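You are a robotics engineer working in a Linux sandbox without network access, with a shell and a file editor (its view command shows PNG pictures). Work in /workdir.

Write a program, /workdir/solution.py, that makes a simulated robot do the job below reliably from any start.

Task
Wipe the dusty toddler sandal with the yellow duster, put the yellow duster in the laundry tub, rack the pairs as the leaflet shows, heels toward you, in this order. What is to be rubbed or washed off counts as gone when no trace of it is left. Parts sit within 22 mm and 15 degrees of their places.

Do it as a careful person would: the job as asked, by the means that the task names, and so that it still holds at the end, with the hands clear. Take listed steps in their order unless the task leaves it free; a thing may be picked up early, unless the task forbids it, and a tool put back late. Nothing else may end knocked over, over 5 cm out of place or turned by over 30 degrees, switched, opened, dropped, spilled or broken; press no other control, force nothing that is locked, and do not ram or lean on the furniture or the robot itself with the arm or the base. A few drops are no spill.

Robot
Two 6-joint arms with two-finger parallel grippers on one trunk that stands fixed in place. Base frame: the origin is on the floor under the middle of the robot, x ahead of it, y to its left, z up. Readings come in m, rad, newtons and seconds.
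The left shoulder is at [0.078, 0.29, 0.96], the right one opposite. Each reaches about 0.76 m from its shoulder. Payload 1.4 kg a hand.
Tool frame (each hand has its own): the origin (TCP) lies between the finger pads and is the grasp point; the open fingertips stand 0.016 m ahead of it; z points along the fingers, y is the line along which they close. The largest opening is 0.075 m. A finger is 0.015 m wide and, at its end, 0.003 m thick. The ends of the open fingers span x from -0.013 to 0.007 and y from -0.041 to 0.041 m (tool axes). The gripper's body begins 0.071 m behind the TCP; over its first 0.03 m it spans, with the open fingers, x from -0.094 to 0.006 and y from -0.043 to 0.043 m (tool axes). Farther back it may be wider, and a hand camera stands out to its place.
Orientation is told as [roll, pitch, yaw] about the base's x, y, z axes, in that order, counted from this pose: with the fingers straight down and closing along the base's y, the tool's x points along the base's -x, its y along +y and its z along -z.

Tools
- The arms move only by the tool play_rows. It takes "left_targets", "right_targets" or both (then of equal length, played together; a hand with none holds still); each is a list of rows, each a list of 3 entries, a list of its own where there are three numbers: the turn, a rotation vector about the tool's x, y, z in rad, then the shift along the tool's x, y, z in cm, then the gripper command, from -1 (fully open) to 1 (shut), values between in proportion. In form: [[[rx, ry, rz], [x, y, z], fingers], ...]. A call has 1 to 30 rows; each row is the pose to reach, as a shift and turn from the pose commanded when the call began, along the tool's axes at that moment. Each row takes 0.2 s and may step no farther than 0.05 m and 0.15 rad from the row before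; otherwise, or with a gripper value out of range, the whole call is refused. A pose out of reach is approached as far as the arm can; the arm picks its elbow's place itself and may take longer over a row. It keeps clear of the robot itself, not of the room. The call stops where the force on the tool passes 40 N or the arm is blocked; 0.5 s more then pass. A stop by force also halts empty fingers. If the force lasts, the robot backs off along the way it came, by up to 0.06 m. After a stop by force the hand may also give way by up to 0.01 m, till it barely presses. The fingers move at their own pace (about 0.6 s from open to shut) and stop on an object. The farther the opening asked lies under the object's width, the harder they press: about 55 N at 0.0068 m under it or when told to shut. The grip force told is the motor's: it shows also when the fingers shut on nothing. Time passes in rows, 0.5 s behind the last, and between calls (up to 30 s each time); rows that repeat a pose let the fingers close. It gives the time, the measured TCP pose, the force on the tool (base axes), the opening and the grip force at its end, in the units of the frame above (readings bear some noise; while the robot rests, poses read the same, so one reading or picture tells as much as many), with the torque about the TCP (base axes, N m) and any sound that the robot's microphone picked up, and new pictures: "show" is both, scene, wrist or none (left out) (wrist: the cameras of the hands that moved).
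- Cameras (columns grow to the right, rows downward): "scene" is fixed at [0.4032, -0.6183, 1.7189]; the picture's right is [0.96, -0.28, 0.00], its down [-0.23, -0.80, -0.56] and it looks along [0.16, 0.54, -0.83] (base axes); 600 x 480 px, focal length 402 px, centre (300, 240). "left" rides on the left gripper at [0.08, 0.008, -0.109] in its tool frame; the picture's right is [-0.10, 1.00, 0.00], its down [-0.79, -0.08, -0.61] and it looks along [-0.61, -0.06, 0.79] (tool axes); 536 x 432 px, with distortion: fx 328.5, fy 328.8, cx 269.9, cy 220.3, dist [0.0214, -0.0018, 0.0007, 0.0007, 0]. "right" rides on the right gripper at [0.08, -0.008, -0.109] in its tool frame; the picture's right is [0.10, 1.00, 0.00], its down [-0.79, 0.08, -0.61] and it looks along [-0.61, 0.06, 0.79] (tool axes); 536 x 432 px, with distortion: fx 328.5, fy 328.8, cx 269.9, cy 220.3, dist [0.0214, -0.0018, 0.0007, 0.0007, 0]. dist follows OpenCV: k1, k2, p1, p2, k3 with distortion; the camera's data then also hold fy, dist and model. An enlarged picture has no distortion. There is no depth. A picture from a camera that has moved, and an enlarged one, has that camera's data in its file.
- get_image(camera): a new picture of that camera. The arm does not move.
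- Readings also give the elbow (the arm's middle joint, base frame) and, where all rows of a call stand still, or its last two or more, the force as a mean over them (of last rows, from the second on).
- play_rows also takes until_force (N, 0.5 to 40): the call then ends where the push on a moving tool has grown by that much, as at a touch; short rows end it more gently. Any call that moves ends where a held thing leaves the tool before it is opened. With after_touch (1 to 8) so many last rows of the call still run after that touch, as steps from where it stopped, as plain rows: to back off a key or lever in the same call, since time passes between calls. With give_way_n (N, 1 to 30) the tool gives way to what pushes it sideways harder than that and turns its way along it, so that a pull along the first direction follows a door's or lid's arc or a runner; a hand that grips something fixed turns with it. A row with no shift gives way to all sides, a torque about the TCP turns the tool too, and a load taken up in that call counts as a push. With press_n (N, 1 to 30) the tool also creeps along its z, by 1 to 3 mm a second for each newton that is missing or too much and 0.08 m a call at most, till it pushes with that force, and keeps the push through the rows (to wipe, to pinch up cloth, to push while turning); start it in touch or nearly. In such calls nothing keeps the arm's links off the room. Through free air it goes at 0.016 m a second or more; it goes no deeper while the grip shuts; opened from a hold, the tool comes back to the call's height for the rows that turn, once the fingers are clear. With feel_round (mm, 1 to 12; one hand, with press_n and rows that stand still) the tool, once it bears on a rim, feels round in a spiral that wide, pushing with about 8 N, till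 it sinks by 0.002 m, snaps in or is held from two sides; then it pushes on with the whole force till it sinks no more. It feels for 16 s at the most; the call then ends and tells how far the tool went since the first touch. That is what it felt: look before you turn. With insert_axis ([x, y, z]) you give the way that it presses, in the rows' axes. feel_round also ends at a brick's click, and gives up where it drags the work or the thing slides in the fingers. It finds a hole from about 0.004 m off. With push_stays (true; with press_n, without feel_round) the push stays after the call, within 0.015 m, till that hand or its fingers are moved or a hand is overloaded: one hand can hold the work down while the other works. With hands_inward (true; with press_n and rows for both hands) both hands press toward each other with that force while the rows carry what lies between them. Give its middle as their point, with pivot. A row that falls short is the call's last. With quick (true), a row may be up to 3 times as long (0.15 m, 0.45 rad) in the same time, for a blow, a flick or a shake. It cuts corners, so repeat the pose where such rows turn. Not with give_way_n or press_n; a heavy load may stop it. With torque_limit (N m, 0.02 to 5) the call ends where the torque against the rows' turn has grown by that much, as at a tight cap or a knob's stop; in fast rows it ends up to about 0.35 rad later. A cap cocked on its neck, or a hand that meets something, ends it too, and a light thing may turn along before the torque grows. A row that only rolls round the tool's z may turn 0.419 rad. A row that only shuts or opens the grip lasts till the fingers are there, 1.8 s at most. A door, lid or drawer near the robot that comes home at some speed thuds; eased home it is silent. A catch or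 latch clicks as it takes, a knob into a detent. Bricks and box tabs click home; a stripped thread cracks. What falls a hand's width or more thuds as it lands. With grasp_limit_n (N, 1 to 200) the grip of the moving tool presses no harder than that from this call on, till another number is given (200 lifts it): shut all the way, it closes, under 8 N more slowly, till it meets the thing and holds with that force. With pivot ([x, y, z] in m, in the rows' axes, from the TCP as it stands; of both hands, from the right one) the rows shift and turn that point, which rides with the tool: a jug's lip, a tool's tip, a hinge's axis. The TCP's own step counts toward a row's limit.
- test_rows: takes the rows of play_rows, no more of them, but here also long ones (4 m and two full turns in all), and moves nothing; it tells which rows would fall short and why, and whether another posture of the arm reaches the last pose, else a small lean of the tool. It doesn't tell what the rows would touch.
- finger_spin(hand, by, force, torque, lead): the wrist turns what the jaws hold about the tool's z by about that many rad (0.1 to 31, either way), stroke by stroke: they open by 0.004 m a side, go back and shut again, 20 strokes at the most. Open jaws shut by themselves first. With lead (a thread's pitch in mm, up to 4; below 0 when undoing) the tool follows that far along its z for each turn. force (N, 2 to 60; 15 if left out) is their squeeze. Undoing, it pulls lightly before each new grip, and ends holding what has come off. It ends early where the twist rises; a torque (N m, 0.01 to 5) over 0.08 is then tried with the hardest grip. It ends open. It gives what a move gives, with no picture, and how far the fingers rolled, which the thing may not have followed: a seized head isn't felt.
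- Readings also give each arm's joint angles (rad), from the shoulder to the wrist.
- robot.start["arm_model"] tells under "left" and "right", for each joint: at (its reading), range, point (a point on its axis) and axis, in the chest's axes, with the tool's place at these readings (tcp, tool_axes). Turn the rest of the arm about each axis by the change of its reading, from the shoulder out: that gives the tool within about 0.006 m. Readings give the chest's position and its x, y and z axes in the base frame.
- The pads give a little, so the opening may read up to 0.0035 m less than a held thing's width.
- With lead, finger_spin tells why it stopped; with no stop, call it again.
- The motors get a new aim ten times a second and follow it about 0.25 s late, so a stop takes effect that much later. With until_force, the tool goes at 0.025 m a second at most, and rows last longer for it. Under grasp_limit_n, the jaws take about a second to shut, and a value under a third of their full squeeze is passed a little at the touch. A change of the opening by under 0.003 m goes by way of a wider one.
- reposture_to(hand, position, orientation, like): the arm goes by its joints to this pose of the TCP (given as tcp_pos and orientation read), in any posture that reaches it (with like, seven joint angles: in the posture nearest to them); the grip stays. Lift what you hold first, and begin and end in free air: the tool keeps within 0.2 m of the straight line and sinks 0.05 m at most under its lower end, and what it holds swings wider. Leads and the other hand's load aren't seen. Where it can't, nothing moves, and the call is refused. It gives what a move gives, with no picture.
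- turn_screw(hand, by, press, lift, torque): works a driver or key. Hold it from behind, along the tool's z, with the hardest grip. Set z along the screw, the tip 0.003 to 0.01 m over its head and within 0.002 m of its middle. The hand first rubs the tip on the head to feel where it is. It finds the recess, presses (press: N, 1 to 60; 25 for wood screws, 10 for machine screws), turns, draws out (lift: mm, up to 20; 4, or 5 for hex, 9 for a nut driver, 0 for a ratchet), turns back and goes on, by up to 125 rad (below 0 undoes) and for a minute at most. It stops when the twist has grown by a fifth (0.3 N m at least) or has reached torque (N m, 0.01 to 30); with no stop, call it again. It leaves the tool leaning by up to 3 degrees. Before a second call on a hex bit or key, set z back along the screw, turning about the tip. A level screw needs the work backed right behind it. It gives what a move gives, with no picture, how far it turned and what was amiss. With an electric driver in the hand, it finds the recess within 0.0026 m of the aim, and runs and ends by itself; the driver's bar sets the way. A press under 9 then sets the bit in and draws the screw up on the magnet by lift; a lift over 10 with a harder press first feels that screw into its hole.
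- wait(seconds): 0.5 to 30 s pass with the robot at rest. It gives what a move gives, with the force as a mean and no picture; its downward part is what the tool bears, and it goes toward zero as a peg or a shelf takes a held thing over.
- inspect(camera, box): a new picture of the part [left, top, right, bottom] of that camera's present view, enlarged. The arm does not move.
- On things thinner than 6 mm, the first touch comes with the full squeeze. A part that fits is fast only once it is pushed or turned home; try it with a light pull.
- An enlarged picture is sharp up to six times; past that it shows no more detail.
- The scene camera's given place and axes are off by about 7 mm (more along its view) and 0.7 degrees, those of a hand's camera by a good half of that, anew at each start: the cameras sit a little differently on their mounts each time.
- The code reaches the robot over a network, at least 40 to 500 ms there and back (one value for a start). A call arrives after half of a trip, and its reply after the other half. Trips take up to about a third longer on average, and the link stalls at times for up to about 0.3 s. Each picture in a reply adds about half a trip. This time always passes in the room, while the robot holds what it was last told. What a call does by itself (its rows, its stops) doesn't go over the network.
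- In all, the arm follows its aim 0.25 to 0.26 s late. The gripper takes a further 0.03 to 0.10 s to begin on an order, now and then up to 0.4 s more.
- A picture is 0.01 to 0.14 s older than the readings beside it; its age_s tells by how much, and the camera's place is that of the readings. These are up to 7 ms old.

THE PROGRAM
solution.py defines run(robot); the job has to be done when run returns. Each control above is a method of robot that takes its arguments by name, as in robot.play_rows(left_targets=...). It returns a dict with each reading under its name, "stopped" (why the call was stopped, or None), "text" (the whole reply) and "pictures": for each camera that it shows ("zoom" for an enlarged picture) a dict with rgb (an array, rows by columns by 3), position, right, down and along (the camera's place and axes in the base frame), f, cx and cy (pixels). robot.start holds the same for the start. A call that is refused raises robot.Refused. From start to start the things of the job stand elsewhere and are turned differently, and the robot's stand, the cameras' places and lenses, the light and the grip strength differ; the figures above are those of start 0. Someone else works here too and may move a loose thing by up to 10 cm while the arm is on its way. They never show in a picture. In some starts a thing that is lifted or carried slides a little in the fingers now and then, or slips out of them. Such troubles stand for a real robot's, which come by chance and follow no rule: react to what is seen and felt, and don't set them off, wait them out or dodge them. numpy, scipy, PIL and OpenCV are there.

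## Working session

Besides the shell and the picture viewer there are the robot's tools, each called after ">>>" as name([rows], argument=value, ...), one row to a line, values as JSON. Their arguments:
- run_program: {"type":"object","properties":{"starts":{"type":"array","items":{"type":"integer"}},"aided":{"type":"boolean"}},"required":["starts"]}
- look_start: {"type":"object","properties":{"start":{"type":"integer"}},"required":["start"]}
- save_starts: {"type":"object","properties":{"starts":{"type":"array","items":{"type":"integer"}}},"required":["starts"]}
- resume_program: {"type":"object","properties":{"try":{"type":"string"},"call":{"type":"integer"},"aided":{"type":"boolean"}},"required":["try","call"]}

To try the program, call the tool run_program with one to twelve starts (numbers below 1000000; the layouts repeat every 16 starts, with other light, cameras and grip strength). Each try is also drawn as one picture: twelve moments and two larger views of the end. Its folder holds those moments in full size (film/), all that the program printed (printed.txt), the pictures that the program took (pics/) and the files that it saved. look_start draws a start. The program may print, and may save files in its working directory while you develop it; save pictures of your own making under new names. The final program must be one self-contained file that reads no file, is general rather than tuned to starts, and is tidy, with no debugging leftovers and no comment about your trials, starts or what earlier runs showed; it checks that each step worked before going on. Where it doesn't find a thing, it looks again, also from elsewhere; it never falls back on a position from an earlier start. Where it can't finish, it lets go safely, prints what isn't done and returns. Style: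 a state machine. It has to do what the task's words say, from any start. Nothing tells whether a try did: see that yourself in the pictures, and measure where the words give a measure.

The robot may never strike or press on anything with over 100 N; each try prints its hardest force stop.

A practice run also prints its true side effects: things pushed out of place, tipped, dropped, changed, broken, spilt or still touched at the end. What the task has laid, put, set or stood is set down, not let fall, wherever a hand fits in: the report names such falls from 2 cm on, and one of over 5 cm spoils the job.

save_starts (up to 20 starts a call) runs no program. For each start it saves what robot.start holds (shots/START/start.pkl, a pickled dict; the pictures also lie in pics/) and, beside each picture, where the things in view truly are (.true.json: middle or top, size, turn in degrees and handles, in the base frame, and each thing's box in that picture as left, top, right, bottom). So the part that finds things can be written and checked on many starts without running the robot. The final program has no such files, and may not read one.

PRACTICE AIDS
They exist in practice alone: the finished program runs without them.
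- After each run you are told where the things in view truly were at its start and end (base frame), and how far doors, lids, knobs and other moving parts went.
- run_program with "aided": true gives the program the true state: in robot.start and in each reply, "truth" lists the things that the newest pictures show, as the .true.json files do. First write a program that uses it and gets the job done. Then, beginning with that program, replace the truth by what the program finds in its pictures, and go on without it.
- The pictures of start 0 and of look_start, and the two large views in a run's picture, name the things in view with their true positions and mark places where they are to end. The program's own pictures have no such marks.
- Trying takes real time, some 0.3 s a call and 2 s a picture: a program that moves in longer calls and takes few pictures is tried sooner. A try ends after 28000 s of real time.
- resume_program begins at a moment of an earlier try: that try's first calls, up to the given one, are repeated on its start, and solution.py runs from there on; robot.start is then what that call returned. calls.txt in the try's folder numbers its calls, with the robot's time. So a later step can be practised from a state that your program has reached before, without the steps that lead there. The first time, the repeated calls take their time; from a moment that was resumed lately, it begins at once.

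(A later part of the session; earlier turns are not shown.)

```bash
cd /workdir && cat src/40_scene.py src/50_arm.py
```

```text
# ---------------------------------------------------------------- where the things are

class Trouble(Exception):
    """A step did not go as it should."""


class Thing:
    """A thing's shape and its pose (x, y, z, heading) as the scene camera has it; None while not known.

    `last_fit` is how it showed in the last survey. While it is `doubtful`, it needs a close look.
    """

    def __init__(self, name, shape):
        self.name, self.shape, self.held = name, shape, False
        self.put(None)

    def put(self, pose, doubtful=False):
        self.pose, self.doubtful, self.last_fit = pose, doubtful, None

    @property
    def solid(self):
        return placed(self.shape.triangles, self.pose)

    def distance(self, points):
        return self.shape.distance(unplaced(points, self.pose))


class Shoe(Thing):
    """Until it is `told` from its mate, a shoe's pose may be that of the mate.

    It is `set_down` if a hand left it where it is, and `passed` once the job has gone on to the next shoe.
    """

    def __init__(self, kind, foot, place):
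        super().__init__(f"{'left' if foot > 0 else 'right'} {kind}", shoe_shape(KINDS[kind], foot))
        self.kind, self.foot, self.place = KINDS[kind], foot, place
        self.told, self.set_down, self.passed, self.reseated = False, False, False, 0


def apart(pose, other):
    """How far two poses are from each other, counting a turn by what it does 5 cm from the middle."""
    return max(np.linalg.norm(pose[:2] - other[:2]), 0.05 * abs(wrap(pose[3] - other[3])))


def close(pose, other, shift, twist):
    return np.linalg.norm(pose[:3] - other[:3]) < shift and abs(wrap(pose[3] - other[3])) < twist


class Scene:
    """Finds the things of the job in pictures, and keeps track of them."""

    def __init__(self, robot):
        self.robot = robot
        self.camera = View(robot.start["pictures"]["scene"])
        self.rack, self.tub = Thing("rack", rack_shape()), Thing("tub", tub_shape())
        self.leaflet = Thing("leaflet", block_shape(0.1, 0.36, 0.26, "white"))
        self.duster = Thing("duster", block_shape(0.06, 0.06, 0.03, "yellow"))
        self.shoes = [Shoe(*step) for step in LEAFLET]
        self.sandal = None
        self.cloth = np.zeros((0, 3))
        self.ground = np.zeros((0, 2))
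        self.cover = np.zeros((0, 4))
        self.views = []

    def known(self, *but):
        """The things with a modelled look whose poses are known."""
        return [t for t in (self.rack, self.tub, *self.shoes) if t.pose is not None and t not in but]

    def obstacles(self, *but):
        return self.known(*but) + [t for t in (self.leaflet, self.duster) if t.pose is not None and t not in but]

    def solids(self, *but):
        return np.vstack([NOTHING] + [thing.solid for thing in self.known(*but)])

    def missing(self):
        return [shoe for shoe in self.shoes if shoe.pose is None and not shoe.held]

    def pair(self, shoe):
        return [mate for mate in self.shoes if mate.kind is shoe.kind]

    def goal(self, shoe, back=0.005):
        """A shoe's pose in the leaflet, taken back a little to keep its toe off the rack's rail."""
        return np.r_[spot((-0.0034 - back, shoe.place, RACK_TOP), self.rack.pose), self.rack.pose[3]]

    def near_goal(self, shoe):
        return shoe.pose is not None and close(shoe.pose, self.goal(shoe, 0.0), 0.018, deg(12))

    def racked(self, shoe):
        """Whether a shoe has been set down well at its place, or stands well enough to be left alone by now."""
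        return self.near_goal(shoe) and (shoe.passed or shoe.reseated >= 2
                                         or shoe.set_down and close(shoe.pose, self.goal(shoe, 0.004), 0.011, deg(7)))

    def floor(self, points):
        """The height of what bears a thing at these places: the rack, the tub or the table."""
        height = np.full(points.shape[:-1], TABLE)
        for thing, half, top in ((self.rack, (0.086, 0.3), RACK_TOP), (self.tub, (0.09, 0.083), 0.004)):
            if thing.pose is not None:
                height[(np.abs(unplaced(points, thing.pose)[..., :2]) < half).all(-1)] += top
        return height

    def on_table(self, points):
        """Which of the points lie among the places where things have stood, and so surely over the table."""
        sides = np.roll(self.ground, -1, 0) - self.ground
        arms = points[..., None, :2] - self.ground
        return (sides[:, 0] * arms[..., 1] - sides[:, 1] * arms[..., 0] >= 0).all(-1)

    def places(self, xs, ys):
        """A grid of places given in the rack's axes, each at the height of what lies there."""
        places = placed(grid(xs, ys, [0.0]), self.rack.pose)
        places[:, 2] = self.floor(places)
        return places.reshape(len(xs), len(ys), 3)

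    def vacant(self, points, margin):
        free = np.ones(len(points), bool)
        for shoe in self.known(self.rack, self.tub):
            free &= shoe.distance(points) > margin
        return free

    def zoom(self, points):
        """An enlarged picture of the part of the scene that holds these points, without what the arms cover."""
        at, full = self.camera.project(points)[0], self.camera.size
        size = np.ceil(full * np.clip((np.ptp(at, axis=0) / full).max(), 1 / 7, 1)).astype(int)
        corner = np.clip((at.min(0) + at.max(0) - size) / 2, 0, full - size).astype(int)
        reply = self.robot.inspect(camera="scene", box=[*corner.tolist(), *(corner + size).tolist()])
        view = View(reply["pictures"]["zoom"])
        view.hide(balls=self.cover)
        return view

    def close_up(self, pose):
        return self.zoom(pose[:3] + grid([-0.09, 0.09], [-0.09, 0.09], [0.0, 0.05]))

    def best_view(self, pose):
        return min(self.views, key=lambda view: np.abs(view.project(pose[:3] + 0.02 * UP)[0] / view.size - 0.5).max())

    def survey(self, cover):
        """Look at the whole table past the balls that cover the arms; note the things that look changed."""
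        self.cover = cover
        if self.rack.pose is None:
            self.find_rack()
        self.views = [self.zoom(placed(grid([-0.3, 0.08], [-0.06 * end, 0.6 * end], [0.0, 0.07]), self.rack.pose))
                      for end in (1, -1)]
        self.follow_rack()
        if (clearance(self.camera.eye, self.cloth, cover) > 0).all():
            self.find_duster(self.views)
        for thing in self.known(self.rack):
            fit = refine(self.best_view(thing.pose), thing.shape, thing.pose, self.solids(thing))
            if fit.share > 0.5:
                before = thing.last_fit or fit
                thing.doubtful |= merit(fit) < merit(before) - 0.5 or merit(fit) > 1.3 and apart(fit.pose, before.pose) > 0.012
                thing.last_fit = fit
        if self.tub.pose is None or self.tub.doubtful:
            self.find_tub(self.views)

    def find_rack(self):
        view = View(self.robot.get_image(camera="scene")["pictures"]["scene"])
        xs, ys = np.arange(0.35, 1.0, 0.008), span(0.45, 0.008)
        places = near_colour(view, "wood", grid(xs, ys, [TABLE]).reshape(len(xs), -1, 3), 0.01)
        starts = search(view, self.rack.shape, places, deg(span(24, 3)), count=4, apart=0.02)
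        fit = max((refine(view, self.rack.shape, pose) for pose in starts), key=merit, default=None)
        if fit is None or merit(fit) < 1.4:
            raise Trouble("the rack is not to be seen")
        self.rack.pose, self.leaflet.pose = fit.pose, None

    def follow_rack(self):
        """Fit the rack in both views. Its slats repeat, so the poses one slat to each side are tried too."""
        tries = []
        for slats in (0, 1, -1):
            start = np.r_[spot((0, 0.0356 * slats, 0), self.rack.pose), self.rack.pose[3]]
            fits = [refine(view, self.rack.shape, start, self.solids(self.rack)) for view in self.views]
            tries.append(np.average([np.r_[fit.pose, merit(fit)] for fit in fits], 0, [fit.share + 1e-6 for fit in fits]))
            if self.leaflet.pose is not None and apart(tries[0], self.rack.pose) < 0.004:
                return
        best = max(tries, key=lambda row: row[4])
        if best[4] < 1.2:
            self.rack.pose = None
            raise Trouble("the rack is not where it was")
        self.rack.pose, self.leaflet.pose = best[:4], np.r_[spot((0.225, 0, 0), best[:4]), best[3]]

    def find_duster(self, views):
        """The duster is the largest yellow patch; `cloth` holds points of it."""
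        patches = []
        for view in views:
            labels, count = ndimage.label(view.yellow)
            for label in np.flatnonzero(np.bincount(labels.ravel())[1:] > 80) + 1:
                pixels = np.argwhere(labels == label)[::3, ::-1].astype(float)
                height = np.median(self.floor(view.onto(pixels, TABLE + 0.03))) + 0.013
                points = view.onto(pixels, height)
                if np.linalg.norm(points.mean(0) - self.rack.pose[:3]) < 0.75:
                    patches.append((len(points) / view.scale(points.mean(0)) ** 2, points))
        self.cloth = max(patches, key=lambda patch: patch[0], default=(0, np.zeros((0, 3))))[1]
        self.duster.pose = np.r_[self.cloth.mean(0) - 0.013 * UP, 0.0] if len(self.cloth) else None

    def forget_duster(self):
        self.find_duster([])

    def confirm_duster(self):
        """Make sure that what shows of the duster past the arms lies where the duster was."""
        before = self.cloth
        self.find_duster([self.zoom(before.mean(0) + grid([-0.2, 0.2], [-0.2, 0.2], [0.0]))])
        if (KDTree(before).query(self.cloth)[0] > 0.02).sum() > 0.25 * len(self.cloth):
            raise Trouble("the duster has moved")

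    def find_tub(self, views):
        fits = []
        for view in views:
            places = near_colour(view, "aqua", self.places(span(0.3, 0.01), span(0.7, 0.01)), 0.07)
            starts = search(view, self.tub.shape, places[places[:, 2] == TABLE], deg(np.arange(-80, 91, 10)), count=4)
            fits += [refine(view, self.tub.shape, pose, self.solids(self.tub)) for pose in starts]
        fit = max((fit for fit in fits if fit.share > 0.3 and merit(fit) > 1.3), key=merit, default=None)
        self.tub.put(fit.pose if fit else self.tub.pose)

    def find_shoes(self, views):
        """Search for the missing shoes, taking the clearest first. Gives those that were found."""
        missing = self.missing()
        for shoe in missing:
            shoe.told &= not all(mate in missing for mate in self.pair(shoe))
        places = self.places(np.arange(-0.34, 0.2, 0.007), span(0.68, 0.007))
        for _ in range(2):
            fits = []
            for shoe in self.missing():
                if shoe.foot < 0 and self.pair(shoe)[0] in self.missing():
                    continue
                for view in views:
                    near = near_colour(view, shoe.kind.colour, places, 0.035)
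                    near = near[self.vacant(near, 0.012)]
                    starts = search(view, shoe.shape, near, deg(np.arange(0, 360, 15)), self.solids())
                    fits += [(refine(view, shoe.shape, pose, self.solids()), shoe.kind) for pose in starts]
            for fit, kind in sorted(fits, key=lambda pair: -merit(pair[0]) - 0.3 * pair[0].share):
                shoe = next((shoe for shoe in self.missing() if shoe.kind is kind), None)
                spine = placed(grid(span(0.05, 0.025), [0], [0.02]), fit.pose)
                if shoe and merit(fit) > 1.25 and fit.share > 0.35 and self.vacant(spine, 0.008).all():
                    shoe.put(fit.pose)
        return [shoe for shoe in missing if shoe.pose is not None]

    def search(self):
        """Find the missing shoes in the latest views of the scene camera, and fit each in a close-up."""
        for shoe in self.find_shoes(self.views):
            fit = locate(self.close_up(shoe.pose), shoe.shape, shoe.pose, self.solids(shoe))
            shoe.put(fit.pose, merit(fit) < 1.6 or fit.share < 0.6)

    def mark_ground(self):
        feet = [placed(thing.shape.points * 0.9, thing.pose)[:, :2] for thing in self.known()]
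        self.ground = cv2.convexHull(np.vstack(feet + [self.ground]).astype(np.float32))[:, 0]

    def dust(self, view, sandal):
        """How much yellower than the bare footbed its rear and its front half are; nan where they do not show."""
        def blueness(station, half_length, half_width):
            points = placed(grid(station + span(half_length, 0.001), span(half_width, 0.001), [0.0155]), sandal.pose)
            seen = view.shows(points) & ~covered(view, points, self.solids())
            at = view.project(points[seen])[0].round().astype(int)
            return np.mean(view.tones[at[:, 1], at[:, 0], :2] @ [-1, 1]) if seen.mean() > 0.4 else np.nan

        bare = np.fmax(blueness(-0.068, 0.002, 0.006), blueness(0.0, 0.003, 0.012))
        return bare - np.array([blueness(-0.05, 0.01, 0.014), blueness(-0.024, 0.009, 0.014)])

    def duster_in_tub(self, margin):
        inside = np.abs(unplaced(self.cloth, self.tub.pose)[:, :2]) < np.array([0.097, 0.09]) + margin
        return inside.all(1).mean() > 0.8

    def confirm(self, thing, cover):
        """Make sure that a thing is still where it was, if enough of it shows past the arms."""
        self.cover = cover
        fit = refine(self.close_up(thing.pose), thing.shape, thing.pose, self.solids(thing))
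        if fit.share > 0.3 and (merit(fit) < 1.1 or apart(fit.pose, thing.pose) > 0.015):
            thing.doubtful = True
            raise Trouble(f"the {thing.name} has moved")

    def leftness(self, view, shoe):
        """How much better a shoe's edges fit a left shoe's shape than a right one's."""
        nudges = grid(span(0.002, 0.001), span(0.003, 0.0005), span(0.004, 0.004), span(0.05, 0.01))
        poses = np.c_[placed(nudges[:, :3], shoe.pose), shoe.pose[3] + nudges[:, 3]]
        left, right = (Pattern(view, mate.shape, shoe.pose, self.solids(shoe)) for mate in self.pair(shoe))
        if not (left.usable and right.usable):
            return 0.0
        left, right = (seen.match(view, lambda points: placed(points, poses), 0.0007)[1].max() for seen in (left, right))
        return left - right

    def sight(self, arm, subject=None, just_seen=False):
        """Look through a hand's camera. Corrects the arm's place by the things in view, and fits the subject.

        A subject that has just been seen better stays where it is, unless the picture clearly says otherwise.
        Gives the corrected view and the fits of the things.
        """
        view = arm.photograph()
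        things = [t for t in self.known(subject) if view.shows(placed(t.shape.middles, t.pose)).mean() > 0.1]
        shapes, poses = [t.shape for t in things], [t.pose for t in things]
        gives = [0.0005 if t is self.rack else 0.003 for t in things]
        unsure = [subject] if subject else []
        sway = rough_sway(view, shapes + [t.shape for t in unsure], poses + [t.pose for t in unsure], arm.spread)
        if subject:
            sway = adjust(view, shapes, poses, gives, arm.spread, sway, subject.solid)[0]
            camera, others = view.swayed(sway), self.solids(subject)
            fit, loose = locate(camera, subject.shape, subject.pose, others), 0.01
            if just_seen:
                kept = refine(camera, subject.shape, subject.pose, others, give=0.001)
                if merit(fit) < merit(kept) + min(0.45, 40 * apart(fit.pose, subject.pose)):
                    fit, loose = kept, 0.001
            shapes, poses, gives = shapes + [subject.shape], poses + [fit.pose], gives + [loose]
        sway, spread, fits = adjust(view, shapes, poses, gives, arm.spread, sway, reaches=(5, 4, 3, 2, 2, 1.5))
        arm.learn(sway, spread)
        return view.swayed(sway), dict(zip(things + unsure, fits))


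# ---------------------------------------------------------------- moving an arm

def hand_balls(opening):
    """The outside of a hand, as balls (x, y, z, radius in tool axes): fingers first, then body, wrist and camera."""
    finger = np.array([(5, 3, 16), (-7, 3, 16), (7, 5, 0), (-20, 4, 0), (7, 9, -15), (-32, 5, -15), (7, 14, -30),
                       (-45, 6, -30), (7, 23, -51), (-30, 16, -51), (-68, 8, -44), (-90, 8, -58), (7, 34, -60)]) / 1000
    finger = np.c_[finger + [0, opening / 2, 0], np.zeros(len(finger))]
    rest = np.array([(-10, 27, -85, 17), (-10, -27, -85, 17), (-78, 27, -85, 17), (-78, -27, -85, 17),
                     (-44, 0, -166, 50), (40, 0, -130, 12), (89, 8, -121, 20), (89, -8, -121, 20)]) / 1000
    return np.vstack([finger, finger * [1, -1, 1, 1], rest])


# By how much each joint's order has to lead it to overcome its friction (rad).
FRICTION = np.array([0.0035, 0.013, 0.005, 0.004, 0.0045, 0.0045])

# How large an arm's faults may be: each joint against its reading, the arm's place, the camera's shift and turn.
FAULTS = np.array([0.012, 0.006, 0.006, 0.055, 0.03, 0.03] + [0.012, 0.012, 0.006] + [0.003] * 3 + [0.007] * 3)


class Arm:
    """Plays tool paths and keeps the latest readings. Poses are as the scene camera has them, postures as read.

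    The `faults` lead from the one to the other. They are learnt from the hand's pictures; `doubt` is their covariance.
    """

    def __init__(self, robot, side):
        self.robot, self.side = robot, side
        self.kin = Kinematics(robot.start["arm_model"][side], np.array(robot.start["chest position"]))
        self.faults, self.doubt, self.mount = np.zeros(len(FAULTS)), np.diag(FAULTS ** 2), None
        self.read(robot.start)
        self.wanted, self.ordered = self.now, self.now
        self.opening, self.load = self.width, None
        self.rest = self.resting_posture(np.array(robot.start["pictures"]["scene"]["position"]))

    def resting_posture(self, eye):
        """A posture beside the robot, swung and folded back until the arm does not hide the table from this eye."""
        table = grid(np.arange(0.38, 0.86, 0.04), span(0.6, 0.04), [TABLE])
        postures = np.linspace([1.15, 1.5, 1.6, 1.45, 0, 0], [1.7, 1.75, 2.0, 1.3, 0, 0], 6) * [SIDES[self.side], 1, 1, 1, 1, 1]
        return min(postures, key=lambda posture: (clearance(eye, table, self.balls(posture)) < 0).sum())

    def read(self, reply):
        axes = Rotation.from_euler("xyz", reply[self.side + "_orientation"]).as_matrix() @ FINGERS_DOWN
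        self.now = self.kin.posture(np.array(reply[self.side + "_tcp_pos"]), axes)
        self.width = reply[self.side + "_gripper_width"]
        self.pictures = reply.get("pictures")

    def pose(self, posture):
        position, axes = self.kin.pose(posture + self.faults[:6])
        return position + self.faults[6:9], axes

    def posture(self, position, axes):
        return self.kin.posture(position - self.faults[6:9], axes) - self.faults[:6]

    def slack(self, position, axes):
        return self.kin.slack(self.posture(position, axes))

    @property
    def position(self):
        return self.pose(self.now)[0]

    @property
    def axes(self):
        return self.pose(self.now)[1]

    @property
    def aim(self):
        return self.pose(self.wanted)[0]

    @property
    def lag(self):
        """How far the tool stands above its aim."""
        return self.position[2] - self.aim[2]

    @property
    def parked(self):
        return np.abs(self.now - self.rest).max() < 0.1

    @property
    def holds(self):
        """The thing that the fingers were shut on, as long as they still feel it."""
        return self.load if self.width > 0.0006 else None

    @property
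    def influence(self):
        """How each of the faults (columns) sways the hand's camera."""
        positions, axes = self.pose(self.now + 1e-4 * np.eye(6))
        joints = np.c_[positions - self.position, turn_vector(axes @ self.axes.T)].T / 1e-4
        return np.c_[joints, np.eye(6, 3), np.kron(np.eye(2), self.axes)]

    @property
    def spread(self):
        """The covariance of the sway that the hand's camera may have."""
        return self.influence @ self.doubt @ self.influence.T + np.diag([0.001] * 3 + [0.006] * 3) ** 2

    def learn(self, sway, spread):
        """A picture has shown the camera to be swayed by this much, with this covariance left."""
        gain = self.doubt @ self.influence.T @ np.linalg.inv(self.spread)
        self.doubt = self.doubt - gain @ (self.spread - spread) @ gain.T + np.diag(np.minimum(0.12 * FAULTS, 0.002)) ** 2
        self.faults = self.faults + gain @ sway

    def photograph(self):
        """A picture of this hand's camera, taken with open fingers, as a view from where the hand is taken to be."""
        self.stand(show="wrist")
        view = View(self.pictures[self.side])
        view.pivot, axes = self.kin.pose(self.now)
        view = view.swayed(np.r_[self.position - view.pivot, turn_vector(self.axes @ axes.T)])
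        if self.mount is None:
            self.mount = mount_error(view, self.position, self.axes, self.width)
        view.eye, view.pivot = view.eye + self.axes @ self.mount, self.position
        view.hide(finger_cover(self.position, self.axes, self.width))
        return view.swayed(self.influence[:, 9:] @ self.faults[9:])

    def balls(self, posture):
        """Balls that cover the whole arm in a posture."""
        joints, axes = self.kin.chain(posture + self.faults[:6])
        links = np.linspace(joints[:3], joints[1:4], 7).reshape(-1, 3)
        hand = hand_balls(self.width)
        centres = np.vstack([links, joints[-1] + hand[:, :3] @ axes.T]) + self.faults[6:9]
        return np.c_[centres, np.r_[np.linspace([0.06, 0.09, 0.08], [0.08, 0.08, 0.1], 7).ravel(), hand[:, 3] + 0.02]]

    def follow(self, postures, step=0.04):
        """Pass through closely spaced postures in rows of about `step` metres, each joint's order leading it."""
        wanted = np.vstack([self.wanted, self.kin.limited(postures)])
        orders = [self.ordered]
        for before, after in zip(wanted, wanted[1:]):
            orders.append(after + np.clip(orders[-1] - before + 6 * (after - before), -FRICTION, FRICTION))
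        positions, axes = self.kin.pose(np.array(orders))
        turns = turn_vector(axes[1:] @ np.swapaxes(axes[:-1], 1, 2))
        legs = np.maximum(np.linalg.norm(np.diff(positions, axis=0), axis=1) / step,
                          np.linalg.norm(turns, axis=1) / min(0.14, 5 * step))
        marks = np.r_[0, np.cumsum(legs + 1e-9)]
        rows = make_interp_spline(marks, orders, k=1)(np.linspace(0, marks[-1], int(marks[-1]) + 2)[1:])
        for first in range(0, len(rows), 30):
            self.play(rows[first:first + 30])
        self.wanted = wanted[-1]

    def play(self, orders, **options):
        (start, start_axes), (positions, axes) = self.kin.pose(self.ordered), self.kin.pose(orders)
        fingers = float(np.clip(1 - 2 * self.opening / FULL_OPENING, -1, 1))
        turns, shifts = turn_vector(start_axes.T @ axes), 100 * (positions - start) @ start_axes
        rows = [[by.tolist(), shift.tolist(), fingers] for by, shift in zip(turns, shifts)]
        reply = self.robot.play_rows(**{self.side + "_targets": rows}, **options)
        self.read(reply)
        self.ordered = orders[-1]
        if reply["stopped"] or "out of reach" in reply["text"]:
            self.wanted = self.ordered = self.now
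            raise Trouble(f"the {self.side} hand was stopped: {reply['stopped'] or 'out of reach'}")

    def stand(self, rows=1, **options):
        self.play(np.tile(self.ordered, (rows, 1)), **options)

    def grip(self, thing):
        self.opening, self.load = 0.0, thing
        self.stand(3)

    def release(self, opening):
        self.opening, self.load = min(opening, FULL_OPENING), None
        self.stand(3)

    def move(self, position, step, axes=None):
        """Move the aim in a straight line."""
        start, start_axes = self.pose(self.wanted)
        twist = np.zeros(3) if axes is None else turn_vector(axes @ start_axes.T)
        parts = np.linspace(0, 1, 21)[1:, None]
        self.follow(self.posture(start + parts * (position - start), turn(parts * twist) @ start_axes), step)

    def shift(self, by, step):
        self.move(self.aim + by, step)

    def settle(self, position, axes, within=0.003, tries=2):
        """Make up for what the soft joints still lag, in free air. Gives what is left of the way."""
        for _ in range(tries):
            twist = turn_vector(axes @ self.axes.T)
            if np.linalg.norm(position - self.position) < within and np.linalg.norm(twist) < 12 * within:
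                break
            self.follow(self.wanted + np.linspace(0, 0.8, 5)[1:, None] * (self.posture(position, axes) - self.now), 0.008)
        return position - self.position
```

```bash
cd /workdir && cat src/60_plan.py src/70_skills.py
```

```text
# ---------------------------------------------------------------- planning

NARROW_OPENING = 0.061
WANTED_ROOM = 0.012
FINGERTIP = np.array([0.005, 0.0, 0.016])
CAMERA = np.array([0.08, 0.008, -0.109])

# A way to hold a shoe: so far along it, tilted so, and with the hand's camera at the heel (0) or the toe (pi).
Grasp = namedtuple("Grasp", "arm station tilt facing")
Move = namedtuple("Move", "shoe grasp target cost")


def room(balls, positions, axes, obstacles, lowest=TABLE):
    """How far the balls keep from the table and the obstacles at these tool poses, ignoring what is below `lowest`."""
    least, lowest = np.zeros(len(positions)), np.broadcast_to(lowest, len(positions))
    for part in np.array_split(np.arange(len(positions)), len(positions) // 2000 + 1):
        points = positions[part, None] + balls[:, :3] @ np.swapaxes(axes[part], 1, 2)
        points[..., 2] = np.maximum(points[..., 2], lowest[part, None])
        least[part] = (points[..., 2] - TABLE - balls[:, 3]).min(1)
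        for thing in obstacles:
            near = np.linalg.norm(positions[part] - thing.pose[:3], axis=1) < thing.shape.radius + 0.22
            distances = thing.distance(points[near])
            distances = np.where(distances > 0.055, 1.0, distances - balls[:, 3])
            least[part[near]] = np.minimum(least[part[near]], distances.min(1, initial=1.0))
    return least


def strain(arm, positions, axes, lift=0.06):
    """A cost for tool poses near the limits of an arm; infinite where it could not also lift or aim a bit farther."""
    outward = (positions - arm.kin.base) * [1, 1, 0]
    outward *= 0.008 / np.linalg.norm(outward, axis=-1, keepdims=True)
    slack = np.minimum(arm.slack(positions + outward - 0.008 * UP, axes), arm.slack(positions + lift * UP, axes))
    return np.where(slack > 0.03, 3 * np.maximum(0.3 - slack, 0) ** 2, np.inf)


def crowding(distance):
    """A cost for coming this near to something."""
    return np.where(distance > 0.0015, 1.5 * np.maximum(1 - distance / WANTED_ROOM, 0) ** 2, np.inf)


def tool_poses(shoe, grasp, poses):
    """Where the tool is when it holds the shoe standing at these poses."""
    return (spot((grasp.station, 0, shoe.kind.grip_height), poses),
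            attitude(np.asarray(poses)[..., 3] + grasp.facing, grasp.tilt))


def cheapest(costs, what):
    if not np.isfinite(costs).any():
        raise Trouble(f"there is no way to {what}")
    return np.argmin(costs)


class Planner:
    """Chooses tool poses that an arm can reach and that leave the hand room."""

    def __init__(self, scene, arms):
        self.scene, self.arms = scene, arms
        self.grasps = [Grasp(arm, station, tilt, facing) for arm in arms for station in (-0.04, -0.05)
                       for tilt in deg(np.arange(-12, 64, 3)) for facing in (0.0, np.pi)]

    def costs(self, shoe, poses, obstacles):
        """The cost of each grasp (rows) on the shoe at each pose (columns)."""
        table, balls = np.zeros((len(self.grasps), len(poses))), hand_balls(NARROW_OPENING)
        for row, grasp in zip(table, self.grasps):
            positions, axes = tool_poses(shoe, grasp, poses)
            row += strain(grasp.arm, positions, axes) + 0.1 * abs(grasp.tilt) + 8 * abs(grasp.station + 0.04)
            able = np.isfinite(row)
            row[able] += crowding(room(balls, positions[able], axes[able], obstacles, poses[able, 2] + WANTED_ROOM))
        return table + 0.5

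    def free_poses(self, obstacles):
        """Poses on the table at which a shoe would stand clear of all else."""
        poses = grid(np.arange(-0.23, 0.03, 0.02), span(0.6, 0.02), [0.0], deg(np.arange(0, 360, 15)))
        poses[:, :3] = placed(poses[:, :3], self.scene.rack.pose)
        poses = poses[self.scene.on_table(placed(grid([-0.05, 0.05], [-0.015, 0.015], [0.0]), poses)).all(1)]
        for thing in obstacles:
            spine = placed(grid(span(0.045, 0.0225), [0], [0]), poses)
            poses = poses[thing.distance(spine).min(1) > 0.03 + WANTED_ROOM]
        return poses

    def first_move(self, shoe, obstacles):
        """The first move of the cheapest way to the shoe's place, with the cost of the whole way.

        On the way the shoe may be set down and taken anew, by another grasp or the other hand, up to three times.
        """
        goal = self.scene.goal(shoe)
        take, give = self.costs(shoe, np.array([shoe.pose, goal]), obstacles).T
        best = Move(shoe, self.grasps[(take + give).argmin()], goal, (take + give).min())
        if best.cost > take.min() + give.min() + 1:
            stops = self.free_poses(obstacles)
            way = np.linalg.norm(stops[:, :3] - shoe.pose[:3], axis=1) + np.linalg.norm(stops[:, :3] - goal[:3], axis=1)
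            there = self.costs(shoe, stops, obstacles) + 0.15 * way + 0.03 * np.abs(wrap(stops[:, 3]))
            onward = give
            for _ in range(3):
                by_stop = there + (there + onward[:, None]).min(0)
                onward = np.minimum(give, by_stop.min(1, initial=np.inf))
            number = (take + onward).argmin()
            if take[number] + onward[number] < best.cost:
                best = Move(shoe, self.grasps[number], stops[by_stop[number].argmin()], take[number] + onward[number])
        return best

    def move_aside(self, shoe, away_from):
        """The cheapest move that takes a shoe to a free pose, as far from these points as need be."""
        obstacles = self.scene.obstacles(shoe)
        stops = self.free_poses(obstacles)
        nearest = np.linalg.norm(stops[:, None, :2] - away_from[:, :2], axis=2).min(1)
        costs = self.costs(shoe, shoe.pose[None], obstacles) + self.costs(shoe, stops, obstacles)
        costs += 30 * np.maximum(0.22 - nearest, 0) + 0.1 * np.abs(wrap(stops[:, 3]))
        grasp, stop = np.unravel_index(cheapest(costs, f"move the {shoe.name} aside"), costs.shape)
        return Move(shoe, self.grasps[grasp], stops[stop], costs[grasp, stop])

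    def next_move(self, shoe):
        """A move towards racking the shoe: its own, or that of a shoe in the way."""
        move = self.first_move(shoe, self.scene.obstacles(shoe))
        if np.isfinite(move.cost):
            return move
        busy = np.array([shoe.pose[:3], spot((-0.17, 0, 0), self.scene.goal(shoe))])
        loose = [other for other in self.scene.shoes if other is not shoe and not self.scene.racked(other)]
        loose.sort(key=lambda other: np.linalg.norm(other.pose[:2] - busy[:, :2], axis=1).min())
        for group in [[other] for other in loose[:4]] + [loose[:2], loose[:4]]:
            if group and np.isfinite(self.first_move(shoe, self.scene.obstacles(shoe, *group)).cost):
                return self.move_aside(group[0], busy)
        raise Trouble(f"there is no way to rack the {shoe.name}")

    def set_down(self, shoe, grasp):
        """The move that takes a held shoe to the nearest free pose."""
        obstacles = self.scene.obstacles()
        stops = self.free_poses(obstacles)
        costs = self.costs(shoe, stops, obstacles)[self.grasps.index(grasp)] + 0.1 * np.abs(wrap(stops[:, 3]))
        costs += 3 * np.linalg.norm(stops[:, :3] - grasp.arm.position, axis=1)
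        return Move(shoe, grasp, stops[cheapest(costs, f"set the {shoe.name} down")], costs.min())

    def viewpoint(self, arms, pose, slope, keen):
        """The best arm and tool pose to look at a thing with: along its heading, and down at the slope.

        A slope past the vertical looks against the heading. `keen` is the cost of each radian that the look is off.
        """
        yaw, slopes, twist = grid(deg(np.arange(-180, 180, 20)), deg(np.arange(25, 91, 5)), deg(span(120, 30))).T
        gaze = about(2, pose[3] + yaw) @ about(1, slopes) @ about(0, twist)
        axes, options = gaze @ attitude(0.0, deg(66)), []
        along, across, up = (gaze[..., 0] @ about(2, pose[3])).T
        off = np.abs(np.arctan2(-up, along) - slope) + 2 * np.abs(across)
        for arm in arms:
            to_tool = -axes @ (CAMERA * [1, SIDES[arm.side], 1])
            positions = pose[:3] + 0.02 * UP - gaze[..., 0] * ((0.095 - to_tool[:, 2]) / -up)[:, None] + to_tool
            costs = strain(arm, positions, axes, 0.01) + keen * off + 0.4 * np.abs(twist) + 0.4 * arm.parked
            able = np.isfinite(costs)
            costs[able] += crowding(room(hand_balls(FULL_OPENING), positions[able], axes[able], self.scene.obstacles()) - 0.01)
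            options.append((costs.min(), arm, positions[costs.argmin()], axes[costs.argmin()]))
        return options[cheapest([option[0] for option in options], "get a hand's camera there")][1:]

    def wiping_pose(self, arms, sandal):
        """The best arm and tool axes for rubbing a sandal's footbed; the first of the arms is preferred."""
        twist, tilt = grid(deg(np.arange(-180, 180, 20)), deg(np.arange(10, 56, 5))).T
        axes, options = attitude(sandal.pose[3] + twist, tilt), []
        positions = spot((-0.04, 0, 0.02), sandal.pose) - axes @ FINGERTIP
        for number, arm in enumerate(arms):
            costs = strain(arm, positions + 0.03 * about(2, sandal.pose[3])[:, 0], axes) + strain(arm, positions, axes, 0.15)
            costs += np.abs(tilt - deg(25)) + 2 * np.abs(twist) + 2 * number
            costs += crowding(room(hand_balls(0.0), positions, axes, self.scene.obstacles(sandal)))
            options.append((costs.min(), arm, axes[costs.argmin()]))
        return options[cheapest([option[0] for option in options], "wipe the sandal")][1:]

    def fingertip_pose(self, arms, points, extra, obstacles, what):
        """The best arm and tool pose that bring the fingertips down on one of the points, each with an extra cost."""
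        index, twist, tilt = grid(np.arange(len(points)), deg(span(90, 10)), deg(np.arange(10, 66, 5))).T
        tips, options = points[index.astype(int)], []
        for arm in arms:
            outward = tips - arm.kin.base
            axes = attitude(np.arctan2(outward[:, 1], outward[:, 0]) + twist, tilt)
            positions = tips - axes @ FINGERTIP
            costs = strain(arm, positions, axes) + extra[index.astype(int)] + 0.1 * tilt + 0.2 * np.abs(twist)
            able = np.isfinite(costs)
            spare = room(hand_balls(NARROW_OPENING), positions[able], axes[able], obstacles, tips[able, 2] + WANTED_ROOM)
            costs[able] += crowding(spare - 0.004)
            options.append((costs.min(), arm, positions[costs.argmin()], axes[costs.argmin()]))
        return options[cheapest([option[0] for option in options], what)][1:]


# ---------------------------------------------------------------- handling things

CLOTH_HEIGHT = TABLE + 0.22
NO_BALLS = np.zeros((0, 4))


class Hands:
    """What the hands do with shoes and cloth. Each skill raises Trouble where it sees or feels that it failed."""

    def __init__(self, scene, planner, arms):
        self.scene, self.planner, self.arms = scene, planner, arms

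    def other(self, arm):
        return self.arms[self.arms[0] is arm]

    def cover(self):
        return np.vstack([arm.balls(arm.now) for arm in self.arms])

    def travel(self, arm, position, axes, lowest=0.0, load=NO_BALLS, step=0.04):
        """Take the tool to a pose, or to above it: straight up, then across at the lowest height that clears all.

        Gives the place that it was taken to.
        """
        balls = np.vstack([hand_balls(max(arm.width, arm.opening)), load])
        for height in np.arange(max(lowest, TABLE + 0.04), TABLE + 0.33, 0.01):
            ends = [arm.posture(np.r_[point[:2], max(point[2], height)], turned)
                    for point, turned in (arm.pose(arm.wanted), (position, axes))]
            postures = arm.kin.limited(np.linspace(*ends, 41))
            positions, turns = arm.pose(postures)
            if room(balls, positions - 0.008 * UP, turns, self.scene.obstacles()).min() >= WANTED_ROOM:
                break
        else:
            raise Trouble(f"the {arm.side} hand has no free way")
        if height > arm.aim[2] + 0.005:
            arm.move(positions[0], 0.02, turns[0])
        arm.follow(postures, step)
        return positions[-1]

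    def park(self, arm):
        if not arm.parked and not arm.holds:
            self.travel(arm, *arm.pose(arm.rest), step=0.045)

    def look(self, arms, pose, subject=None, slope=deg(65), keen=0.5):
        """Bring a hand's camera over a pose and look; see Planner.viewpoint and Scene.sight."""
        arm, position, axes = self.planner.viewpoint(arms, pose, slope, keen)
        self.park(self.other(arm))
        arm.opening = FULL_OPENING
        self.travel(arm, position, axes)
        return self.scene.sight(arm, subject)

    def look_at(self, arms, shoe, **how):
        """Bring a shoe's pose up to date by a close look. Gives the view."""
        view, fits = self.look(arms, shoe.pose, shoe, **how)
        shoe.put(fits[shoe].pose if merit(fits[shoe]) > 1.3 else None)
        return view

    def touch_down(self, arm, height, press):
        """Lower the tool until it is held up by `press` metres, or is well below the height where that should happen.

        Gives its lag in free air.
        """
        free = arm.lag
        while arm.lag < free + press and arm.position[2] > height - 0.012:
            arm.shift(-0.008 * UP, 0.005)
        return free

    def pick(self, shoe, grasp):
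        arm = grasp.arm
        position, axes = tool_poses(shoe, grasp, shoe.pose)
        spare = room(hand_balls(NARROW_OPENING), position[None], axes[None], self.scene.obstacles(shoe), shoe.pose[2] + 0.03)
        arm.opening = NARROW_OPENING + np.clip(spare[0] - 0.007, 0, FULL_OPENING - NARROW_OPENING)
        self.travel(arm, position, axes, shoe.solid[..., 2].max() + 0.025)
        fit, shoe.doubtful = self.scene.sight(arm, shoe, just_seen=True)[1][shoe], True
        if merit(fit) < 1.1 or apart(fit.pose, shoe.pose) > 0.012:
            raise Trouble(f"the {shoe.name} has moved")
        shoe.pose = fit.pose
        position, axes = tool_poses(shoe, grasp, shoe.pose)
        above = np.r_[position[:2], arm.position[2]]
        arm.move(above, 0.01, axes)
        arm.settle(above, axes)
        arm.shift(position + 0.006 * UP - above, 0.012)
        if arm.position[2] > position[2] + 0.024 or np.linalg.norm(arm.settle(position, axes)) > 0.011:
            raise Trouble(f"the fingers did not get round the {shoe.name}")
        opening = arm.opening
        arm.grip(shoe)
        if not 0.034 < arm.width < 0.056:
            arm.release(opening)
            raise Trouble(f"the fingers did not close on the heel of the {shoe.name}")
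        shoe.put(None)
        shoe.held, shoe.set_down, shoe.passed = True, False, False

    def place(self, shoe, grasp, target):
        """Carry a held shoe to a pose and set it down. If it comes down early on the rack, try clear of the rail."""
        arm, on_rack = grasp.arm, target[2] > TABLE
        position, axes = tool_poses(shoe, grasp, target)
        outline = (placed(shoe.shape.points[::2], target) - position) @ axes
        above = self.travel(arm, position, axes, position[2] + 0.03, np.c_[outline, np.zeros(len(outline))], 0.03)
        arm.settle(above, axes)
        arm.shift(position + 0.024 * UP - above, 0.015)
        if arm.position[2] > position[2] + 0.045 and on_rack:
            raise Trouble(f"the {shoe.name} met something on its way down")
        arm.settle(np.r_[position[:2], arm.position[2]], axes, tries=1)
        free = self.touch_down(arm, position[2], 0.008)
        if arm.position[2] > position[2] + 0.009 and on_rack:
            arm.shift((arm.lag - free + 0.012) * UP, 0.008)
            arm.shift(-0.008 * about(2, target[3])[:, 0], 0.005)
            free = self.touch_down(arm, position[2], 0.008)
        if not arm.holds:
            raise Trouble(f"the {shoe.name} has left the fingers")
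        arm.shift(max(arm.lag - free - 0.006, 0) * UP, 0.005)
        arm.release(max(NARROW_OPENING, arm.width + 0.016))
        shoe.put(target, doubtful=True)
        shoe.held, shoe.set_down = False, True
        arm.shift((shoe.solid[..., 2].max() + 0.03 - position[2]) * UP, 0.015)

    def pinch_duster(self):
        """Press the open fingers on the duster, shut them and lift it. Gives the arm that holds it."""
        scene, middle = self.scene, self.scene.cloth.mean(0)
        points = scene.cloth[::max(1, len(scene.cloth) // 50)]
        points = np.vstack([np.c_[points[:, :2], scene.floor(points) + rise] for rise in (0, 0.025, 0.05)])
        extra = 400 * ((points - middle + [0.012, 0, 0])[:, :2] ** 2).sum(1) + 80 * (points[:, 2] - scene.floor(points))
        arm, position, axes = self.planner.fingertip_pose(self.arms, points, extra, scene.obstacles(scene.duster), "take the duster")
        self.park(self.other(arm))
        arm.opening = NARROW_OPENING
        self.travel(arm, position, axes, position[2] + 0.06)
        scene.confirm_duster()
        arm.move(position + 0.025 * UP, 0.015)
        arm.settle(position + 0.025 * UP, axes, 0.004, 1)
        self.touch_down(arm, position[2], 0.01)
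        arm.grip(scene.duster)
        scene.forget_duster()
        arm.shift(0.08 * UP, 0.015)
        if not arm.holds:
            raise Trouble("the fingers did not get hold of the duster")
        return arm

    def wipe(self, arm, axes, sandal, back, front):
        """Rub the duster to and fro between two stations of the sandal's footbed, its tail laid behind the heel."""
        def tool(station, height):
            return spot((station, 0, height), sandal.pose) - axes @ FINGERTIP

        start = tool((back + front) / 2, 0.045)
        self.travel(arm, tool(-0.12, 0.2), axes, CLOTH_HEIGHT, step=0.03)
        arm.move(tool(-0.12, 0.045), 0.025)
        arm.move(start, 0.025)
        arm.settle(start, axes)
        free = self.touch_down(arm, tool(0, 0.022)[2], 0.008)
        along, across = about(2, sandal.pose[3]).T[:2]
        lags = {back: -0.014, front: -0.003}
        for end in [back, front] * 5 + [back]:
            drift = (tool(end, 0) - arm.position) @ across * across + (arm.lag - free - 0.015) * UP
            arm.shift(((tool(end, 0) - arm.aim) @ along + lags[end]) * along + (0.4 * drift).clip(-0.003, 0.003), 0.015)
            miss = tool(end, 0) - arm.position
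            lags[end] = np.clip(lags[end] + 0.6 * miss @ along, -0.035, 0.008)
            log('   stroke', end, mm([miss @ along, miss @ across, arm.position[2] - tool(0, 0.02)[2], arm.position[2] - arm.aim[2]]), mm([lags[end]]))
            if arm.position[2] < tool(0, 0.011)[2]:
                break
        arm.move(arm.position + 0.03 * UP, 0.015)
        arm.move(tool(-0.08, 0.2), 0.025)

    def stand_by(self, arm, point):
        """Hold the duster over the table, where the arm does not hide this point from the scene camera."""
        positions = self.scene.places(span(0.2, 0.05), span(0.5, 0.05)).reshape(-1, 3)
        positions = positions[self.scene.on_table(positions)] * [1, 1, 0] + CLOTH_HEIGHT * UP
        outward = positions - arm.kin.base
        axes = attitude(np.arctan2(outward[:, 1], outward[:, 0]), deg(35))
        costs = strain(arm, positions, axes, 0.01) + 0.3 * np.linalg.norm(positions - arm.position, axis=1)
        for number in np.flatnonzero(np.isfinite(costs)):
            balls = np.vstack([arm.balls(arm.posture(positions[number], axes[number])), np.r_[positions[number] - 0.07 * UP, 0.07]])
            costs[number] += 20 * max(0.08 - clearance(self.scene.camera.eye, point[None], balls)[0], 0)
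        best = cheapest(costs, "hold the duster aside")
        self.travel(arm, positions[best], axes[best], step=0.03)

    def hand_over(self, giver):
        """Pass the hanging duster to the other hand, above the table."""
        taker, side = self.other(giver), SIDES[giver.side]
        meeting = np.array([self.scene.rack.pose[0] - 0.14, 0.0, CLOTH_HEIGHT + 0.04])
        giving, taking = attitude(-side * deg(50), deg(60)), attitude(side * deg(50), deg(85))
        self.travel(giver, meeting - giving @ FINGERTIP, giving, step=0.03)
        giver.settle(meeting - giving @ FINGERTIP, giving, 0.004, 1)
        position = meeting - 0.045 * UP + 0.005 * taking[:, 2]
        taker.opening = FULL_OPENING
        self.travel(taker, position - 0.09 * taking[:, 2], taking)
        taker.settle(position - 0.09 * taking[:, 2], taking, 0.004, 1)
        taker.shift(0.09 * taking[:, 2], 0.02)
        taker.settle(position, taking, 0.004, 1)
        taker.grip(self.scene.duster)
        if not taker.holds:
            taker.release(FULL_OPENING)
            taker.shift(-0.1 * taking[:, 2], 0.02)
            raise Trouble("the other hand did not get hold of the duster")
        giver.release(0.05)
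        giver.shift(-0.1 * giving[:, 2], 0.025)

    def lay_duster(self, arm, position, axes, into=None):
        """Lower the duster until the tool is at this pose, and let go."""
        self.travel(arm, position, axes, CLOTH_HEIGHT, step=0.03)
        if into:
            self.scene.confirm(into, self.cover())
        arm.move(position + 0.06 * UP, 0.015, axes)
        arm.settle(position + 0.06 * UP, axes, 0.005, 1)
        arm.shift(-0.06 * UP, 0.008)
        arm.release(NARROW_OPENING)
        arm.move(position + 0.1 * UP - 0.03 * axes[:, 2] * [1, 1, 0], 0.02)

    def let_go(self, arm):
        """Lower what a hand holds until it rests on whatever is below, and leave it there."""
        self.touch_down(arm, self.scene.floor(arm.position[None])[0] + 0.03, 0.012)
        arm.release(max(NARROW_OPENING, arm.width + 0.016))
        arm.shift(0.08 * UP, 0.015)
```

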